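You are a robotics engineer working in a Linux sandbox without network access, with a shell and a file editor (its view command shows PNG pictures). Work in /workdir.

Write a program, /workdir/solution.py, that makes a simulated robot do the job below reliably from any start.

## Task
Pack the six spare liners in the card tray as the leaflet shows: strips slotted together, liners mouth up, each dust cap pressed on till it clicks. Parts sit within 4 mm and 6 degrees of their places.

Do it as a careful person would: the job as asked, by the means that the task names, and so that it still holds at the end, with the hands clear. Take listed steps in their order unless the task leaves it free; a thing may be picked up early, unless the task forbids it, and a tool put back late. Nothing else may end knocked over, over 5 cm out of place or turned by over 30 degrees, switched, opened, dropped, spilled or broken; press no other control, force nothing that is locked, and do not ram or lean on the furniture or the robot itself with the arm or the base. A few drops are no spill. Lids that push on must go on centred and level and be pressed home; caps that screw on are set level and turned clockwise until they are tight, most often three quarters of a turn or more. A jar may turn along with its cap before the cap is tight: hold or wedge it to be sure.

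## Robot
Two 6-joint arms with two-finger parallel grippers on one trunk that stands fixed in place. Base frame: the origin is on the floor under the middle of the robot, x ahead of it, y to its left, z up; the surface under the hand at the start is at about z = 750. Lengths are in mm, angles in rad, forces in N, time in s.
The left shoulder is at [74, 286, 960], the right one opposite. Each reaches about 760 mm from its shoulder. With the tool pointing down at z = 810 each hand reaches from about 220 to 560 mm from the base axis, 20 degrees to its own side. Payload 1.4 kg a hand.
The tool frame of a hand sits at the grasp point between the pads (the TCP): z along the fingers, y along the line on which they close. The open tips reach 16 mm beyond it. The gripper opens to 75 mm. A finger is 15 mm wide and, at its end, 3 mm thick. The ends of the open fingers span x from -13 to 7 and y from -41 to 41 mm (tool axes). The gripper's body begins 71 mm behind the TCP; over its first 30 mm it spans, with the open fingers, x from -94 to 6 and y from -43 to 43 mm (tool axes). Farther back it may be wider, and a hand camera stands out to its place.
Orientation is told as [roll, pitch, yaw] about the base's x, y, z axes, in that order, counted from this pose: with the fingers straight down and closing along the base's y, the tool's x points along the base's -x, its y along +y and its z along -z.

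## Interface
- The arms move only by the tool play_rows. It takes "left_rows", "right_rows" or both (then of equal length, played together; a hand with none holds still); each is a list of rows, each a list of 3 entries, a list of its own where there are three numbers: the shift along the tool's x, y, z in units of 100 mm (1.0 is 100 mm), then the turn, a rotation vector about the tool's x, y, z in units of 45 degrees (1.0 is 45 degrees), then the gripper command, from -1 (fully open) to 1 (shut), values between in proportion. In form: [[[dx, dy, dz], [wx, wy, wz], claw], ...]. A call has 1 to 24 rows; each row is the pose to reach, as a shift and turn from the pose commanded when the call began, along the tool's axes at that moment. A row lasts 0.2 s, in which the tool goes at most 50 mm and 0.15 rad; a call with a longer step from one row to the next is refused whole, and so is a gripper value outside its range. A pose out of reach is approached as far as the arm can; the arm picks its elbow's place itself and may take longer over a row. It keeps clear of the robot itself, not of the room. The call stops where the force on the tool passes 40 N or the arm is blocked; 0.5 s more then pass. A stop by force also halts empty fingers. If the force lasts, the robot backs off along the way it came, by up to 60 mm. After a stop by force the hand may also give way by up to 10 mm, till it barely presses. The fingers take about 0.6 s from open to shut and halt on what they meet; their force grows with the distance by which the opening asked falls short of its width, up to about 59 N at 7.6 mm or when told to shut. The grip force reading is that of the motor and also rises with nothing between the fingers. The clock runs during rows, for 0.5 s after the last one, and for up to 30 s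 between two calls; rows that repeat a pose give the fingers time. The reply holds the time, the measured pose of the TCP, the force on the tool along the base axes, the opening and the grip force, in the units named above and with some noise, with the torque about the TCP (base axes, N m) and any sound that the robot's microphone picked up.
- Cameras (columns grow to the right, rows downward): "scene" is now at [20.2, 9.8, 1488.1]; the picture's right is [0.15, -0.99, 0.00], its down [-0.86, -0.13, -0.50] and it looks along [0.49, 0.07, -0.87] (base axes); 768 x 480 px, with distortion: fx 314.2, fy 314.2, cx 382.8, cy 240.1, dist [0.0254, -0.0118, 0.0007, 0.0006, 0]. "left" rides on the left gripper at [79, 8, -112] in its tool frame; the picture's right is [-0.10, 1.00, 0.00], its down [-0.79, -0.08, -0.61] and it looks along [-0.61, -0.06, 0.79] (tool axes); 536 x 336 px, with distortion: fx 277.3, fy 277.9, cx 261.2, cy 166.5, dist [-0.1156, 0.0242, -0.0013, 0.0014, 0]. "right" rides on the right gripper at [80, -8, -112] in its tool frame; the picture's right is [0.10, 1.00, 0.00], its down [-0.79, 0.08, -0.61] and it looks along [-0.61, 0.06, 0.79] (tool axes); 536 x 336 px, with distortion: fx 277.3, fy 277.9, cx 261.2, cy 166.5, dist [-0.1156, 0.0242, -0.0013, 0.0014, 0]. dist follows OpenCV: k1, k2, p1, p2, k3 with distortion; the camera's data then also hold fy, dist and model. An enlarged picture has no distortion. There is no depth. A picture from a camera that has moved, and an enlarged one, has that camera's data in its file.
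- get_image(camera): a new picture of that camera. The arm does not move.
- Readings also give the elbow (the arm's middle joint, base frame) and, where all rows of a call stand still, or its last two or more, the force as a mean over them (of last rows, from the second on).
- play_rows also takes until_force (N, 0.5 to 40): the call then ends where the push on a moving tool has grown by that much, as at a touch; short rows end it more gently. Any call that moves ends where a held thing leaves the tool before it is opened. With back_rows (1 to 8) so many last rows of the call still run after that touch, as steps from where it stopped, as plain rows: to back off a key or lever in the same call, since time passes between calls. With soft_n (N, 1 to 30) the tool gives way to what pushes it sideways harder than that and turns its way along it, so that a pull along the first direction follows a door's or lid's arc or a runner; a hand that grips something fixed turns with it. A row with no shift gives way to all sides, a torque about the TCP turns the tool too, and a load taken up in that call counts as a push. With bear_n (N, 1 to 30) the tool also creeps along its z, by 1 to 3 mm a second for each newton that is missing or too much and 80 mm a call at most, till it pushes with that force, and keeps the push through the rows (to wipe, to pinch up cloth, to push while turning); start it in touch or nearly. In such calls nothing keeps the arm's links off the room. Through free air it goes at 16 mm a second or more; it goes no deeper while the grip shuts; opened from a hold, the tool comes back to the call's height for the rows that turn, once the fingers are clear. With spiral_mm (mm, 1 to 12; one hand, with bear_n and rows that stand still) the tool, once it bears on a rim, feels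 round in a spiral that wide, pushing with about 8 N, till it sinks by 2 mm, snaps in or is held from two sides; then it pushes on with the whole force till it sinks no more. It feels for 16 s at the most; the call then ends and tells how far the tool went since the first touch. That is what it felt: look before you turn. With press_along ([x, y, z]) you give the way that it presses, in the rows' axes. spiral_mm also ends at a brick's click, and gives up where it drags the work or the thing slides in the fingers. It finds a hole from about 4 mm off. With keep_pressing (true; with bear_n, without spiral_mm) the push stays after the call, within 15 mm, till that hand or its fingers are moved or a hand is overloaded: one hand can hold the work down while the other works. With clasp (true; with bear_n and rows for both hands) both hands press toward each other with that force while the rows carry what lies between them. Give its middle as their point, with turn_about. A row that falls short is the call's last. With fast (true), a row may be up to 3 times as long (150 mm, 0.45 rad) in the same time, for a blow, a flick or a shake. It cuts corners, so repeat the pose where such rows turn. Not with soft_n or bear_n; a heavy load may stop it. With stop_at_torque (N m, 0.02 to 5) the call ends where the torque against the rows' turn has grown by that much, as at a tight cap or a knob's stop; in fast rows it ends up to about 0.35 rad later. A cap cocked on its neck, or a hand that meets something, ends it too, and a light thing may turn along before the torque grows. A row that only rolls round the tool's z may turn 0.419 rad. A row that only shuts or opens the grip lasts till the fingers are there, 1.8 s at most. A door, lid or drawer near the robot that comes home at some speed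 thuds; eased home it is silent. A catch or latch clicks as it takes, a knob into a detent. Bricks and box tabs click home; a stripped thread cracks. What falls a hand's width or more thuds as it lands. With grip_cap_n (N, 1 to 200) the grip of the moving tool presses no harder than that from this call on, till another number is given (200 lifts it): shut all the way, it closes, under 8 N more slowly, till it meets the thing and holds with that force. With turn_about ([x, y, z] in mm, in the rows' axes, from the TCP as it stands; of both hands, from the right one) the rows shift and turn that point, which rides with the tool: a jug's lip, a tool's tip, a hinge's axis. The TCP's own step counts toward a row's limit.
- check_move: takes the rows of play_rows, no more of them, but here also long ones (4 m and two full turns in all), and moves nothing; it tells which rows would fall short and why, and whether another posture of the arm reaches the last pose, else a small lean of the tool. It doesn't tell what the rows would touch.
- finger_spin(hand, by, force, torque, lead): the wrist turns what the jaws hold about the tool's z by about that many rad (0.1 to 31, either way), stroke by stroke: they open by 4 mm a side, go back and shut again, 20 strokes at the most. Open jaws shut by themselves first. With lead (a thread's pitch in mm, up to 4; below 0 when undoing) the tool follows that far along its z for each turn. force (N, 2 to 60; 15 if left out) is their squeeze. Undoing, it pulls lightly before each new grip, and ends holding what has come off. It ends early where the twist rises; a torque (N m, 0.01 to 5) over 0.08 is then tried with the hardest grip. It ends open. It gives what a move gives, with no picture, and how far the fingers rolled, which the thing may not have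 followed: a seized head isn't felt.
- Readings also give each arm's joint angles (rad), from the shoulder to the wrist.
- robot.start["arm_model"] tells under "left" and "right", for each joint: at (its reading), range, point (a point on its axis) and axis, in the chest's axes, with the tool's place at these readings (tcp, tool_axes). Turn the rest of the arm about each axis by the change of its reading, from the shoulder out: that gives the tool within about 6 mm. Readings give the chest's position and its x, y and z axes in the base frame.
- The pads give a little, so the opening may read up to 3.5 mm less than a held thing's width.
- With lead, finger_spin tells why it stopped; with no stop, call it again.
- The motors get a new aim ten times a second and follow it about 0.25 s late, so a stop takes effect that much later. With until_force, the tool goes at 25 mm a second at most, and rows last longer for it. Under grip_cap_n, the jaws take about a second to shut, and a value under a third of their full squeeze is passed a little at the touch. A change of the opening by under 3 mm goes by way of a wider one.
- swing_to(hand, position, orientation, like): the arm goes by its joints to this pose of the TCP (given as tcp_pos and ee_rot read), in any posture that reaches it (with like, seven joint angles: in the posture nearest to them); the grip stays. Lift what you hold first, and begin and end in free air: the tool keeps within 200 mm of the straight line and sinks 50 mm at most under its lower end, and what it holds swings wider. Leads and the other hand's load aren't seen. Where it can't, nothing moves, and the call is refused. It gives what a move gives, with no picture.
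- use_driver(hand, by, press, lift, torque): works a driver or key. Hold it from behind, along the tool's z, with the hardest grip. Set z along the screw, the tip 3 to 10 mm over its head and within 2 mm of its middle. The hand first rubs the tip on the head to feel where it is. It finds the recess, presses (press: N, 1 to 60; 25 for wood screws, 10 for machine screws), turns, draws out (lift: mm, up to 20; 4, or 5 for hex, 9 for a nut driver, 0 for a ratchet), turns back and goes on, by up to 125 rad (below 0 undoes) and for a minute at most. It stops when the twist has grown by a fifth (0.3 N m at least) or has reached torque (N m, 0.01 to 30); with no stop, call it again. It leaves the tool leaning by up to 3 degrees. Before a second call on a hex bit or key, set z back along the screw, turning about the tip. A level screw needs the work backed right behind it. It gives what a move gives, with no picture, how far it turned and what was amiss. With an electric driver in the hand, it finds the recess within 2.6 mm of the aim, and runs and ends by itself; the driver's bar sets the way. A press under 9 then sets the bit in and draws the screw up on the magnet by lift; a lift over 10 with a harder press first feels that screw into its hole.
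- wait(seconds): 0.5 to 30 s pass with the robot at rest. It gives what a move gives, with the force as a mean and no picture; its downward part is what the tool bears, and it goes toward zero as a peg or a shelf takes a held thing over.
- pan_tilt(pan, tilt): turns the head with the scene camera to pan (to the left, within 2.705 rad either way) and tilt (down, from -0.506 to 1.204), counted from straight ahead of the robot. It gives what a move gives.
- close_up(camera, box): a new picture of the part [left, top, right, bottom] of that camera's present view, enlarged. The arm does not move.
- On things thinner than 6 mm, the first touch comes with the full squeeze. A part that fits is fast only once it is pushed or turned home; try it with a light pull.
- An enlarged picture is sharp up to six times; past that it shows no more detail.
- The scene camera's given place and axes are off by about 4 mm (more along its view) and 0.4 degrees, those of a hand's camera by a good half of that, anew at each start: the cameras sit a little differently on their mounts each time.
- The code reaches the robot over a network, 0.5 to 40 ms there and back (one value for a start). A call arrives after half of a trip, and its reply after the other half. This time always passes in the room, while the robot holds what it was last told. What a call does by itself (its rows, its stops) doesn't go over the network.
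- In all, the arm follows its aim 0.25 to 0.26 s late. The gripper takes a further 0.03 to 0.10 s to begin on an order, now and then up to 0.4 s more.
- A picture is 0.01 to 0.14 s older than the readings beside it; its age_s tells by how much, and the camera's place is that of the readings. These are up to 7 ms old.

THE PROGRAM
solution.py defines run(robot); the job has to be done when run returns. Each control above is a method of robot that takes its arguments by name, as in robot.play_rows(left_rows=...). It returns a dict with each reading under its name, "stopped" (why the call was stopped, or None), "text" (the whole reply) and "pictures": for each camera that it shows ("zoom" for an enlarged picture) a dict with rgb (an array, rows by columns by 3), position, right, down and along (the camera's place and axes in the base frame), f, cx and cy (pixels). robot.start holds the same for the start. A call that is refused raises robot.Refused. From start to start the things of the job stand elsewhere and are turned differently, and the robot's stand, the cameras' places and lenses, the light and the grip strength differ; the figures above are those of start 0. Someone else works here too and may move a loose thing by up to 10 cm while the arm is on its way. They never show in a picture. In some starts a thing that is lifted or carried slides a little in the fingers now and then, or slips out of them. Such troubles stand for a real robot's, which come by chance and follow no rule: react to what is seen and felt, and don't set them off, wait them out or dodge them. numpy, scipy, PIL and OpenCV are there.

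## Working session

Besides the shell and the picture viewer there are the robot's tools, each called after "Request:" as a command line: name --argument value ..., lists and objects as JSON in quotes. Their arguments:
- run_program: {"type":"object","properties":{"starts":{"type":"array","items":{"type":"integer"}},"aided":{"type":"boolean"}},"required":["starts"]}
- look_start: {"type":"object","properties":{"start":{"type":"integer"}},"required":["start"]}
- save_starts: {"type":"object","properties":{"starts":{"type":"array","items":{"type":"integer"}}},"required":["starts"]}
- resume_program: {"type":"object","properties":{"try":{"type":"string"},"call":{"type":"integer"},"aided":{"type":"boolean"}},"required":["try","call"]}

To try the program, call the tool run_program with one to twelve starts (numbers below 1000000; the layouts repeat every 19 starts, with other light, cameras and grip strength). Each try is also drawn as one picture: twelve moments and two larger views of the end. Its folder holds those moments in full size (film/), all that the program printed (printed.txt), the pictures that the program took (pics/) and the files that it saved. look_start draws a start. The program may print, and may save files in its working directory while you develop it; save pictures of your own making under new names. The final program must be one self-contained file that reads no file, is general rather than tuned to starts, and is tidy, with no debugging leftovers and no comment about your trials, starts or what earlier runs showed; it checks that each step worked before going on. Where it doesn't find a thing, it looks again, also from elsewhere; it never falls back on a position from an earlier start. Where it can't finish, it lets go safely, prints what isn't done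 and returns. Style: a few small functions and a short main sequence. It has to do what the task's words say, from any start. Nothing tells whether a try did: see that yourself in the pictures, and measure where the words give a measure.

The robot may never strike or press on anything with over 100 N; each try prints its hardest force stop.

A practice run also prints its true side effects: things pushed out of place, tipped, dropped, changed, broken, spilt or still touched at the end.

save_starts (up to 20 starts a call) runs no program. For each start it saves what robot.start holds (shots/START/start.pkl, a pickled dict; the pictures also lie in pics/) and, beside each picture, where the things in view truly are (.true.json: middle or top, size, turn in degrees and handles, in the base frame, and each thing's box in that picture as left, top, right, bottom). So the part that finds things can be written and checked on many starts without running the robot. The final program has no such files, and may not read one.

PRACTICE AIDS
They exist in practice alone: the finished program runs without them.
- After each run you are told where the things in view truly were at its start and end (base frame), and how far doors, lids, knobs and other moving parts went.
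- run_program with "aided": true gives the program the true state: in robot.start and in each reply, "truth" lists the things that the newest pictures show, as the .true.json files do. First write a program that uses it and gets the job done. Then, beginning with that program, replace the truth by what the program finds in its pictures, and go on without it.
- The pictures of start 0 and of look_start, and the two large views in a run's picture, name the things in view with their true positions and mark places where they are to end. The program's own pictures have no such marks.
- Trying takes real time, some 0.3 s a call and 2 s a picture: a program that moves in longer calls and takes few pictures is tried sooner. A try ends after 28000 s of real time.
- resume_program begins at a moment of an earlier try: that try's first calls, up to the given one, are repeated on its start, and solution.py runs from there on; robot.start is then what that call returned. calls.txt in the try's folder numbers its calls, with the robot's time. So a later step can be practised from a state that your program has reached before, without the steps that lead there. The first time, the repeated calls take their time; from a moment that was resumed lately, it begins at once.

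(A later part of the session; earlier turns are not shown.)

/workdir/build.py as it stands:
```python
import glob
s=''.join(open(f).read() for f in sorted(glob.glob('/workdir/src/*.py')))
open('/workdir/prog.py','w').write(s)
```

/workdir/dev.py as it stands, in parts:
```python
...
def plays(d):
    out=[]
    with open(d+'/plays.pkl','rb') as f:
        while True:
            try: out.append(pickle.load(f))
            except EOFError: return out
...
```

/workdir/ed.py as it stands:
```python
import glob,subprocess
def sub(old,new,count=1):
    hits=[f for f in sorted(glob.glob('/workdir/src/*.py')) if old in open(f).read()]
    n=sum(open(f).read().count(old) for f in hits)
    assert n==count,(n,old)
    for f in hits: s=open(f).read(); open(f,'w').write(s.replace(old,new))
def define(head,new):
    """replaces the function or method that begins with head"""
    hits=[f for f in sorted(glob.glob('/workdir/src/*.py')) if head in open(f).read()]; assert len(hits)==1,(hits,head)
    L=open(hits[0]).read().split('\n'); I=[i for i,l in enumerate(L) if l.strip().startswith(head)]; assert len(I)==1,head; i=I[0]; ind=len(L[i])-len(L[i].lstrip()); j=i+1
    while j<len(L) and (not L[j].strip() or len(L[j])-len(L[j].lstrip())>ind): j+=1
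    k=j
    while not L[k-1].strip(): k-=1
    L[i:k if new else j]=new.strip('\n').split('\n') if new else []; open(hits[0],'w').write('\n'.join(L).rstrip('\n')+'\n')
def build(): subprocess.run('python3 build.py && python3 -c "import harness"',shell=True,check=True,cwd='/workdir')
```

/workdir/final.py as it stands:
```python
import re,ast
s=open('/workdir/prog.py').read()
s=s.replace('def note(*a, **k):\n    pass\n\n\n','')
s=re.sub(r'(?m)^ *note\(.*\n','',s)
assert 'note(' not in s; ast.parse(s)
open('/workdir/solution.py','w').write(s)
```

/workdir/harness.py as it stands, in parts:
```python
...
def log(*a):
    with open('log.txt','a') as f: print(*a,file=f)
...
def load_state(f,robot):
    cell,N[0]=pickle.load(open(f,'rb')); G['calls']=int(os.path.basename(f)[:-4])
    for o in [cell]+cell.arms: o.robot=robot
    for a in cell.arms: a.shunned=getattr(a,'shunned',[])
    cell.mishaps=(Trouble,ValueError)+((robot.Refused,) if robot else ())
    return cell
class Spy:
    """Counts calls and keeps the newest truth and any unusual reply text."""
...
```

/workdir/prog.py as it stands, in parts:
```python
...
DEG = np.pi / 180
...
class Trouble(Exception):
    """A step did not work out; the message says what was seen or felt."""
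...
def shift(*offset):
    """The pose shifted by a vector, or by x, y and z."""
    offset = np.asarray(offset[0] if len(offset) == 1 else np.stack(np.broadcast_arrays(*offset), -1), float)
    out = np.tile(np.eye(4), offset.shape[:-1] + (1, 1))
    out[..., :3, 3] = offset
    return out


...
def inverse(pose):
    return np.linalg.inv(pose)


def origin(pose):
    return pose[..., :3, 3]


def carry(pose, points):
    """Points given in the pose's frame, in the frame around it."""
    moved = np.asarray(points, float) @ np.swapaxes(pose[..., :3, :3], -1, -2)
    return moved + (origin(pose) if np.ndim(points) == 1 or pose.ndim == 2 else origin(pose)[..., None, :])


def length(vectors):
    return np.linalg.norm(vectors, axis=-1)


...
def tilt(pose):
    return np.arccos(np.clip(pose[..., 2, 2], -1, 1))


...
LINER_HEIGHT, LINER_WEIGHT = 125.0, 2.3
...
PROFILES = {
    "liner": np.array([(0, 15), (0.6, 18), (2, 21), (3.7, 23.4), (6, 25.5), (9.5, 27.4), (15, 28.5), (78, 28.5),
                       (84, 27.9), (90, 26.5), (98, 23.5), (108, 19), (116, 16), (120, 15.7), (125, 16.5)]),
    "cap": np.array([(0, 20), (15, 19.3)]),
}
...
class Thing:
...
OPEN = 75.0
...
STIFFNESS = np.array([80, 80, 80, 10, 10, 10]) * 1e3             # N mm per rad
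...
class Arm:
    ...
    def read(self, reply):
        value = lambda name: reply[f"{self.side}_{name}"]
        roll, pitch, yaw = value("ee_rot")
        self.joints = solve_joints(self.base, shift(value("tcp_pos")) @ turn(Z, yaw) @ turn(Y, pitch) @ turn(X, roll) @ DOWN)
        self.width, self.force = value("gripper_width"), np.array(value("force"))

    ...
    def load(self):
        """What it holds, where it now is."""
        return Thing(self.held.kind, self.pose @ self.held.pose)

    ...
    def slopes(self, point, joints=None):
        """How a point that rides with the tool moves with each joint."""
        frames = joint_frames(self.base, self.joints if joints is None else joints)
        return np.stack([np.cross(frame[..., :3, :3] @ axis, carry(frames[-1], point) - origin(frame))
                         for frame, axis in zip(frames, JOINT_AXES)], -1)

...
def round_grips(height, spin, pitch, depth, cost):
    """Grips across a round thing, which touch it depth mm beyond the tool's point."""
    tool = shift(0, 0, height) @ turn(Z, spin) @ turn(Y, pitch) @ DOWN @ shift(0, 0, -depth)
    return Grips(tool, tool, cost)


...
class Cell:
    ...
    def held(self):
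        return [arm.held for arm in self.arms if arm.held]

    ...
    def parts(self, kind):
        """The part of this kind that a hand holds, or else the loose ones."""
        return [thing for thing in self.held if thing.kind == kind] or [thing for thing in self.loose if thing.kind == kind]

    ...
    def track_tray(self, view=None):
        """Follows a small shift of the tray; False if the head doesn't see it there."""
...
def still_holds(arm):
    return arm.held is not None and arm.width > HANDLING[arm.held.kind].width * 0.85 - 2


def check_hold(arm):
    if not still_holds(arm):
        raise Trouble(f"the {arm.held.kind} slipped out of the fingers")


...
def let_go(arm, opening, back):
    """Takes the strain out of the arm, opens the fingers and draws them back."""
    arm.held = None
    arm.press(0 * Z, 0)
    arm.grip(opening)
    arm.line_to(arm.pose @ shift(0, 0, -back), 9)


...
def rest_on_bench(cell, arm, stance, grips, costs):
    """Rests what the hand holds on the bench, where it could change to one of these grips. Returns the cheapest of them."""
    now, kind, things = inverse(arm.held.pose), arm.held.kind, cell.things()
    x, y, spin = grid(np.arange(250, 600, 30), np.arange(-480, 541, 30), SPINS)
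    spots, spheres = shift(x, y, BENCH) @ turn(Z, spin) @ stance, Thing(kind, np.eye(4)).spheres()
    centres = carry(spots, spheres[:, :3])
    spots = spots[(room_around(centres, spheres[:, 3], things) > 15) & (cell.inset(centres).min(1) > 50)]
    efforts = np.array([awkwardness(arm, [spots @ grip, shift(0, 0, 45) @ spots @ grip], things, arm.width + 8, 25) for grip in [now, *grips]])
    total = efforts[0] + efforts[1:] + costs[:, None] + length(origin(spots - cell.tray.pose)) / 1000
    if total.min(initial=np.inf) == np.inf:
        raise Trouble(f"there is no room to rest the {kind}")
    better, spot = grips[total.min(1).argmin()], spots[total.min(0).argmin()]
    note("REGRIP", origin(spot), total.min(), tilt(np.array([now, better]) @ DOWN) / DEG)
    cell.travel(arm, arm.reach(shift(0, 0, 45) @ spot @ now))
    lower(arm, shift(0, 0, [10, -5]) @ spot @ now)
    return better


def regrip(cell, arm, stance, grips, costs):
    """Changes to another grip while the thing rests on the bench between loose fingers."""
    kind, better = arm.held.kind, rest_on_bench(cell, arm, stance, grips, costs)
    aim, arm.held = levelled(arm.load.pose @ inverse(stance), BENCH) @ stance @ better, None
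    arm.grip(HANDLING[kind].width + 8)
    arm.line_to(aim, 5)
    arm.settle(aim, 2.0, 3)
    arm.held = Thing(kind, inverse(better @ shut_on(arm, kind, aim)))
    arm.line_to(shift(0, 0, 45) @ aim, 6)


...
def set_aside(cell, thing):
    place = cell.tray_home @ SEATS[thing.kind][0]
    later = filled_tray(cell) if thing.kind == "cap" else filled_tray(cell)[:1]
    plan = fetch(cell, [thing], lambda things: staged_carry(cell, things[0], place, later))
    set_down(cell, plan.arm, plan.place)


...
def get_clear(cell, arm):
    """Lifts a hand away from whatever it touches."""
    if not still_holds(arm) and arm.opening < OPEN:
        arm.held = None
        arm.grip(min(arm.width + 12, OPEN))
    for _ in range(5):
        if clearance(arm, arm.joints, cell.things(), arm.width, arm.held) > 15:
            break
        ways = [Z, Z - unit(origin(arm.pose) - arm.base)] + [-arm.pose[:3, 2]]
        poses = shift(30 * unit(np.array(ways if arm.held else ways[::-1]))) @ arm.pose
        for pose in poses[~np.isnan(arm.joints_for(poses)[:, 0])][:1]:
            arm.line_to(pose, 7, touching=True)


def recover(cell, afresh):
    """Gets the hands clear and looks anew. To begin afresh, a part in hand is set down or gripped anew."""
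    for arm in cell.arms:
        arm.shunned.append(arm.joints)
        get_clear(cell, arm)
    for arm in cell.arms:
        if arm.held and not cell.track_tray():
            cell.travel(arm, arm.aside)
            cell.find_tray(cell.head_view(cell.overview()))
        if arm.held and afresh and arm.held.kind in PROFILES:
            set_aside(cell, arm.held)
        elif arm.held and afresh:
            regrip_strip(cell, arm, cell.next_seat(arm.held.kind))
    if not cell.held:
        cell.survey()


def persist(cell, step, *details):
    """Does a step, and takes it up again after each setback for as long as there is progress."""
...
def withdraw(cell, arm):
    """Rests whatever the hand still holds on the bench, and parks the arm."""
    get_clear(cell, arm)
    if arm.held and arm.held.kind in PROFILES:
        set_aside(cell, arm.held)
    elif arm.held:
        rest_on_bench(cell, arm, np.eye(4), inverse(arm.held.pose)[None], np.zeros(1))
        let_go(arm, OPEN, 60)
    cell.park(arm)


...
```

View /workdir/v/m2.png

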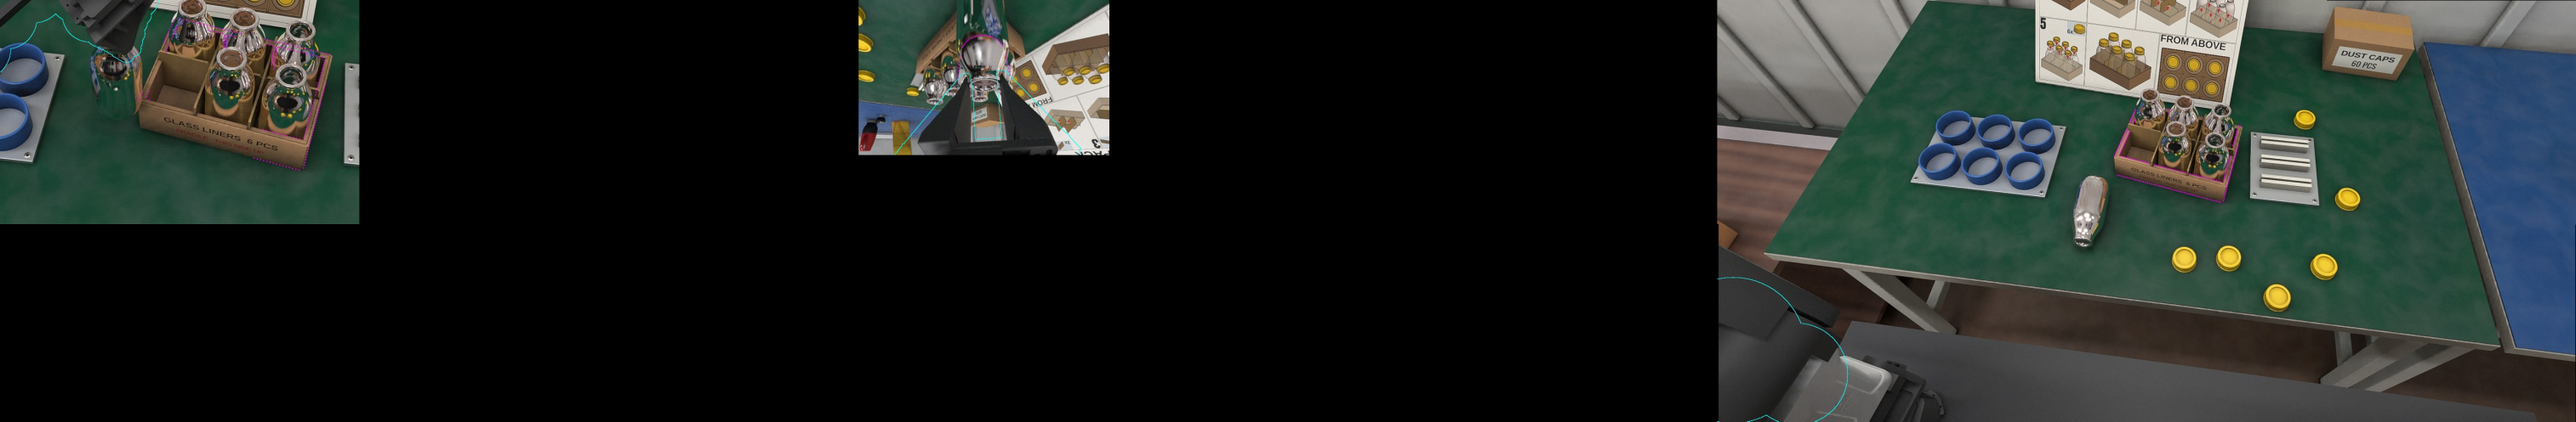

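```bash
cd /workdir && grep -n -A4 '^PROFILES' src/b_things.py | head -8; grep -hE '^(gripped|lifted) (4[5-9]|5[0-9])\.' runs/04[5-9]*/log.txt runs/05[356]*/log.txt | awk '{print $1, int($2)}' | sort | uniq -c | tr '\n' ';'; grep -n -A3 'def levelled' src/a_geometry.py; cat runs/056_start132/calls.txt | sed -n '318,322p' | cut -c1-80
```

```text
13:PROFILES = {
14-    "liner": np.array([(0, 15), (0.6, 18), (2, 21), (3.7, 23.4), (6, 25.5), (9.5, 27.4), (15, 28.5), (78, 28.5),
15-                       (84, 27.9), (90, 26.5), (98, 23.5), (108, 19), (116, 16), (120, 15.7), (125, 16.5)]),
16-    "cap": np.array([(0, 20), (15, 19.3)]),
17-}
      2 gripped 50;     20 gripped 51;     23 gripped 52;      6 gripped 53;      6 gripped 54;    112 gripped 55;     78 gripped 56;      1 lifted 52;      4 lifted 54;    108 lifted 55;     73 lifted 56;89:def levelled(pose, height):
90-    """The pose standing level at a height, with the same place and heading."""
91-    return shift(pose[0, 3], pose[1, 3], height) @ turn(Z, heading(pose[:3, 0]))
92-
318 633.6 s play_rows
319 635.1 s play_rows
320 638.0 s play_rows
321 640.4 s play_rows
322 641.9 s play_rows
```

```bash
cd /workdir && cat > t.py <<'EOF'
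from ed import *
define("def check_hold(arm)", '''
def has_slid(arm):
    """Whether an upright liner has slid down till the fingers are on its shoulder or neck."""
    return arm.held is not None and arm.held.kind == "liner" and tilt(arm.load.pose) < 30 * DEG and 25 < arm.width < 53


def check_hold(arm):
    if has_slid(arm) or not still_holds(arm):
        raise Trouble(f"the {arm.held.kind} has slipped")
''')
sub('length(origin(spots - cell.tray.pose)) / 1000','length(origin(spots - arm.load.pose)) / 500')
sub('''def regrip(cell, arm, stance, grips, costs):''','''def leave_on_bench(cell, arm):
    rest_on_bench(cell, arm, np.eye(4), inverse(arm.held.pose)[None], np.zeros(1))
    let_go(arm, OPEN, 60)


def regrip(cell, arm, stance, grips, costs):''')
sub('''    if not still_holds(arm) and arm.opening < OPEN:
''','''    if has_slid(arm):
        heights, radii = PROFILES["liner"][7:-1].T
        slid = np.interp(-arm.width / 2, -radii, heights) - carry(inverse(arm.held.pose), 15 * Z)[2]
        arm.held.pose = arm.held.pose @ shift(0, 0, -slid)
    elif not still_holds(arm) and arm.opening < OPEN:
''')
sub('''        if arm.held and not cell.track_tray():
''','''        if has_slid(arm):
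            leave_on_bench(cell, arm)
        if arm.held and not cell.track_tray():
''')
sub('''    if arm.held and arm.held.kind in PROFILES:
        set_aside(cell, arm.held)
    elif arm.held:
        rest_on_bench(cell, arm, np.eye(4), inverse(arm.held.pose)[None], np.zeros(1))
        let_go(arm, OPEN, 60)
''','''    if arm.held and arm.held.kind == "cap":
        set_aside(cell, arm.held)
    elif arm.held:
        leave_on_bench(cell, arm)
''')
build()
EOF
python3 t.py; python3 - <<'EOF'
import pickle
for s,R in ((132,(320,321,322,341,342)),(88,(368,369,370))):
  f=open(f'/workdir/runs/056_start{s}/plays.pkl','rb')
  while True:
    try: p=pickle.load(f)
    except EOFError: break
    if p['n'] in R: print(s,p['n'],p['t'],p['p'],p['w'],p['text'][:60])
EOF
cat > solution.py <<'EOF'
import sys; sys.path.insert(0,'/workdir')
from harness import *
def run(robot):
    robot=Spy(robot); cell=load_state('/workdir/runs/056_start116/s/386.pkl',robot); G['calls']=430
    arm=cell.arms[0]; arm.read(robot.start); arm.opening=0; arm.lead=np.zeros(6)
    cell.loose=[t for t in cell.loose if t.kind!='liner']
    arm.held=Thing('liner',inverse(round_grips(80,0,-30*DEG,6,0).holding)); arm.burden=(LINER_WEIGHT*Z)@arm.slopes(0*Z)/STIFFNESS
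    try:
        log('slid',has_slid(arm),tilt(arm.load.pose)/DEG,arm.width)
        recover(cell,False)
        log([(origin(t.pose).round(),tilt(t.pose)/DEG) for t in cell.parts('liner')])
        persist(cell,pack,'liner')
    except Exception: log(traceback.format_exc())
EOF
```

```text
132 320 638.0 [347.2, 349.1, 880.5] 52.1 
132 321 640.4 [504.3, 223.1, 932.1] 0.0 stopped in row 10 (left hand): the held thing left the tool;
132 322 641.9 [504.2, 223.5, 931.9] 12.0 
132 341 677.8 [502.9, 232.5, 932.7] 0.0 stopped in row 9 (left hand): the held thing left the tool; 
132 342 679.7 [502.7, 232.3, 932.2] 12.0 
88 368 740.0 [341.7, 141.0, 783.9] 56.2 
88 369 743.3 [344.7, 140.1, 834.6] 0.0 stopped in row 11 (left hand): the held thing left the tool;
88 370 744.8 [344.8, 140.3, 834.7] 12.0 
```

Request:
resume_program --try "056_start116" --call 430 --aided true

```text
start 116: the program ran to its end; ended at 982 s after 62 calls; force stops 0; side effects: none; picture: runs/057_start116/film.png
truly, at the start (base frame, mm): brown card tray middle [544.0, 88.0, 777.0], turned -100.0 degrees; long card strip middle [610.0, -170.0, 789.0], turned -90.0 degrees; short card strip middle [520.0, -170.0, 789.0], turned -90.0 degrees; short card strip middle [565.0, -170.0, 789.0], turned -90.0 degrees; spare glass liner middle [337.0, 311.0, 812.0], turned -23.0 degrees; spare glass liner middle [633.0, 370.0, 813.0], turned -150.0 degrees; spare glass liner middle [368.0, 142.0, 812.0], turned -41.0 degrees; spare glass liner middle [532.0, 546.0, 813.0], turned 129.0 degrees; spare glass liner middle [367.0, 414.0, 812.0], turned -169.0 degrees; spare glass liner middle [375.0, 225.0, 778.0], turned -84.0 degrees; yellow dust cap middle [352.0, 0.0, 758.0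], turned -156.0 degrees; yellow dust cap middle [368.0, -230.0, 758.0], turned 160.0 degrees; yellow dust cap middle [363.0, -74.0, 758.0], turned -167.0 degrees; yellow dust cap middle [506.0, -283.0, 758.0], turned -28.0 degrees; yellow dust cap middle [688.0, -217.0, 758.0], turned -164.0 degrees; yellow dust cap middle [305.0, -152.0, 758.0], turned 83.0 degrees
truly, at the end (base frame, mm): brown card tray middle [548.0, 73.0, 777.0], turned -100.0 degrees; long card strip middle [548.0, 73.0, 787.0], turned -100.0 degrees; short card strip middle [553.0, 105.0, 787.0], turned 170.0 degrees; short card strip middle [542.0, 41.0, 787.0], turned 170.0 degrees; spare glass liner middle [517.0, 80.0, 816.0], turned -134.0 degrees; spare glass liner middle [568.0, 6.0, 816.0], turned 152.0 degrees; spare glass liner middle [501.0, 13.0, 816.0], turned -96.0 degrees; spare glass liner middle [578.0, 71.0, 816.0], turned 17.0 degrees; spare glass liner middle [589.0, 133.0, 816.0], turned 106.0 degrees; spare glass liner middle [526.0, 145.0, 816.0], turned -161.0 degrees; yellow dust cap middle [352.0, 0.0, 758.0], turned -156.0 degrees; yellow dust cap middle [368.0, -230.0, 758.0], turned 160.0 degrees; yellow dust cap middle [363.0, -74.0, 758.0], turned -167.0 degrees; yellow dust cap middle [506.0, -283.0, 758.0], turned -28.0 degrees; yellow dust cap middle [688.0, -217.0, 758.0], turned -164.0 degrees; yellow dust cap middle [305.0, -152.0, 758.0], turned 83.0 degrees
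```

```bash
cd /workdir; head -30 runs/057_start116/log.txt | ./lg 130
```

```text
slid True 0.2737445747871545 32
REGRIP [430 180 750] 0.41 [30 30]
down [-2.7 0.8 7.2] [0.2 -2.7 6.8]
  [075_headtray] [-53.7 -40 0.3 -0.6 -0.4 -4.8] 0.65 149 err[10.3 -5.5 0.3] tilt 1/0
  [076_stock] missing [0, 0, 0, 0]
[(array([422., 176., 750.]), (0))]
PLAN #451 t902 left tray 0.00 [572 25 750] -> [557 76 750] pitch [0.8 1]
  [077_tray] [-4 3.9 -0.9 0 0 -0.5] 0.95 73 err[6.1 -8.6 -0.9] tilt 0/0
gripped 7.60 [-0.2 0.1 0.8]
  [078_tray] [0.8 1.9 -0.8 -0.3 0 -0.1] 0.87 71 err[7.9 -3.7 -0.8] tilt 0/0
PLAN #466 t934 left liner 0.90 [422 176 750] -> [536 139 753] pitch [30 30]
  [079_see] [-1.3 1.5 0.3 0.5 0.1 0] 0.75 99 err[9.4 -3.3 -0.2] tilt 0/0
gripped 55.60 [-0.4 0.8 1.4]
lifted 55.60 [2.8 -1 1.3] [-1.1 0.8 -2.9]
  [080_headtray] [-0.9 -2.2 -0.1 -0.2 -0.1 0.1] 0.96 177 err[10 -5.1 -0.1] tilt 0/0
  [081_held] [3.1 3.3 -1.5 0.7 -0.6 0] 0.68 48 err[10.2 -8.5 -4.6] tilt 1/2
down [-0.6 -0.3 2.6] [0.5 0 -0.3]
down [-0.2 2.1 5.3] [-2.7 2.2 -1.6]
down [-0.4 1 5.2] [0.6 0.2 0.5]
down [-0.6 1.1 5.2] [-0.2 -0.6 0.1]
down [-1.5 -0.3 3.9] [-0.8 -0.2 -0.2]
DONE liner err[-50.7 4.9 -0.5] tilt 0/0
STATE 492 981.8
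```

```bash
cd /workdir && cp -r src bak/src_058 && python3 final.py && wc -l solution.py && head -30 solution.py && grep -nE 'note\(|truth|open\(|pickle|print\(|start [0-9]|TODO' solution.py; python3 - <<'EOF'
import ast,re,collections
s=open('/workdir/solution.py').read(); t=ast.parse(s)
words=collections.Counter(re.findall(r'[A-Za-z_]\w*',s))
for n in ast.walk(t):
    if isinstance(n,(ast.FunctionDef,ast.ClassDef)) and words[n.name]<2: print('unused',n.name)
    if isinstance(n,ast.FunctionDef):
        st={x.id for x in ast.walk(n) if isinstance(x,ast.Name) and isinstance(x.ctx,ast.Store)}|{a.arg for a in n.args.args}
        ld={x.id for x in ast.walk(n) if isinstance(x,ast.Name) and isinstance(x.ctx,ast.Load)}
        if st-ld-{'_','self'}: print('local',n.name,st-ld-{'_','self'})
for n in t.body:
    if isinstance(n,(ast.Assign,)):
        for x in ast.walk(n):
            if isinstance(x,ast.Name) and isinstance(x.ctx,ast.Store) and words[x.id]<2: print('const',x.id)
    if isinstance(n,(ast.Import,ast.ImportFrom)):
        for a in n.names:
            if words[a.asname or a.name]<2: print('import',a.name)
print(max(map(len,s.split('\n'))))
EOF
timeout 400 python3 plan_test.py 23 31 | cut -c1-420
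```

```text
2173 solution.py
"""Packs six glass liners in the card tray: strips first, then the liners, then the dust caps.

Lengths are in mm and angles in rad. A pose is a 4 x 4 matrix in the base frame; most functions
take whole arrays of poses. Every part's frame lies at the middle of its underside, z up.
"""
import collections
import contextlib
import copy
import itertools

import cv2
import numpy as np
from scipy.spatial import ConvexHull
from scipy.spatial.transform import Rotation

DEG = np.pi / 180
X, Y, Z = np.eye(3)
BENCH = 750.0


class Trouble(Exception):
    """A step did not work out; the message says what was seen or felt."""


# ---------------------------------------------------------------- poses

def shift(*offset):
    """The pose shifted by a vector, or by x, y and z."""
    offset = np.asarray(offset[0] if len(offset) == 1 else np.stack(np.broadcast_arrays(*offset), -1), float)
    out = np.tile(np.eye(4), offset.shape[:-1] + (1, 1))
2141:            print(f"Setback: {setback}.")
2173:    print(verdict)
local rack_outline {'eye'}
local leaflet_outline {'eye'}
local blobs {'count'}
local cap_grips {'cap'}
local tray_grips {'tray'}
unused run
150
23: | TRAYl5.0[-40,0] r32.8/50s12,12a65q-1.0 REGRIP[ 490. -150.]0.7[50. 35.] | r2.0/40s3,0a30q-0.7 r9.5/60s5,2a-30q-1.0 REGRIP[ 490. -120.]1.5[60. 25.] | l4.7/48>c410,490 | TRAYl0.0[32,0] l0.2/40 l0.3/30 l1.0/55 l0.2/30 l0.2/30 l0.2/30 | l0.3/30 l0.6/35 l0.1/20 l0.2/25 r0.3/30 r0.1/20 69s
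31: | TRAYl4.1[-20,-20] r6.3/30s5,4a0q-0.9 | r1.0/35s0,0a-30q-0.3 r1.3/25s0,0a-30q-0.7 | | TRAYl0.0[14,14] l0.3/45 l0.3/30 l0.2/30 l0.2/30 l0.2/30 l6.9/130f REGRIP[370. 268.]6.4[130.  55.] | l0.2/25 r0.3/30 r0.3/30 r0.1/20 r0.1/20 r0.0/10 78s
```

```bash
cd /workdir && grep -n -A7 'def blobs' src/*.py | cut -c1-170; grep -nE '#' solution.py | grep -v -- '-----' | sed 's/^\([0-9]*\):.*# /\1: /' | cut -c1-130
```

```text
src/d_survey.py:31:def blobs(mask, least):
src/d_survey.py-32-    """The pixels of each connected patch of a mask, the largest first."""
src/d_survey.py-33-    count, labels, stats, _ = cv2.connectedComponentsWithStats(mask.astype(np.uint8))
src/d_survey.py-34-    large = [i for i in np.argsort(-stats[:, cv2.CC_STAT_AREA]) if i and stats[i, cv2.CC_STAT_AREA] >= least]
src/d_survey.py-35-    return [np.argwhere(labels == i)[:, ::-1] for i in large]
src/d_survey.py-36-
src/d_survey.py-37-
src/d_survey.py-38-def opened(mask, size):
101: Joints are counted from the pose with the upper arm upright and the hand straight ahead, alike for both arms.
141: how far a strip sinks from the tray's rim to its floor
145: Round things as (height, radius) pairs, the others as boxes of (low corner, high corner).
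222: An outline is a row for each sample of an edge: its point, its direction, and the way to
223: its brighter side (zero where either side may be the brighter).
569: For each large thing: its colour, the height at which it has it, and the ways it may be turned.
748: how far each joint trails its command
749: N mm per rad
750: What sets the true hand apart from its reading: the base's shift, the joints' offsets,
751: their sag under weight and the camera's shift and turn on its mount.
755: The corners of what a hand's camera sees of its own hand.
790: command minus reading: against friction, and against the load's weight
791: a force that the tool is to exert as it moves
805: ---- where the hand truly is
872: ---- moving
970: The links as spheres: the joint that carries each, its place in that joint's frame, its radius.
974: where the robot refuses to take its hands
1009: the fingers may come close
1057: The opening to pick a thing with and to let go with, the width it reads when held, how far
1058: the hand stands back before and after, how high it lifts and from how high it comes down.
1064: Degrees of roll and of yaw between the fingers and a strip in its holder, and their cost.
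1068: Ways to hold a thing: the tool's pose in its frame on closing and once it hangs free, and the cost of each.
1184: Where the parts belong, in the tray's frame and in the leaflet's order.
1199: the last from a fit with no solution
1203: packed things have their pose in the tray's frame
1231: ---- moving about
1248: ---- looking with the head
1357: ---- looking with the hands
1426: the cost of setting a thing down on the way
1427: the cost at which a strip is gripped anew
1652: from a low angle a cap's circles are easily mixed up
1849: a corner this far below the rim is in its groove
1900: a corner that rests on the rim tells how high the strip sits in the fingers
1986: how far a part may be off its place, and how far a cell lets a liner go
```

```bash
cd /workdir && cat > t.py <<'EOF'
from ed import *
sub("count, labels, stats, _ = cv2","_, labels, stats, _ = cv2")
sub('''    if arm.held and arm.held.kind == "cap":
        set_aside''','''    if arm.held and arm.held.kind in PROFILES and not has_slid(arm):
        set_aside''')
build()
EOF
python3 t.py && python3 final.py && rm -rf bak/src_058 && cp -r src bak/src_058 && cp solution.py bak/solution_058.py && python3 -c "import solution" && tail -45 solution.py
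```

```text
def persist(cell, step, *details):
    """Does a step, and takes it up again after each setback for as long as there is progress."""
    setbacks = collections.Counter()
    while True:
        try:
            if setbacks:
                recover(cell, setbacks[len(cell.packed)] in (2, 4))
            return step(cell, *details)
        except cell.mishaps as setback:
            setbacks[len(cell.packed)] += 1
            if setbacks[len(cell.packed)] > 5:
                raise
            print(f"Setback: {setback}.")


def withdraw(cell, arm):
    """Rests whatever the hand still holds on the bench, and parks the arm."""
    get_clear(cell, arm)
    if arm.held and arm.held.kind in PROFILES and not has_slid(arm):
        set_aside(cell, arm.held)
    elif arm.held:
        leave_on_bench(cell, arm)
    cell.park(arm)


def run(robot):
    cell, verdict = Cell(robot), "The tray is packed."
    try:
        cell.first_survey()
        for arm in cell.arms:
            persist(cell, Cell.calibrate, arm)
        persist(cell, clear_tray)
        persist(cell, pack, "long strip")
        persist(cell, pack, "short strip")
        persist(cell, uncover_caps)
        persist(cell, pack, "liner")
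        persist(cell, pack, "cap")
        persist(cell, centre_liners)
    except cell.mishaps as trouble:
        left_over = ", ".join(f"{len(cell.free_seats(kind))} x {kind}" for kind in SEATS if cell.free_seats(kind))
        verdict = f"Giving up: {trouble}. Not done: {left_over or 'the check that each liner is in its place'}."
    for arm in cell.arms if cell.tray else []:
        with contextlib.suppress(*cell.mishaps):
            withdraw(cell, arm)
    print(verdict)
```

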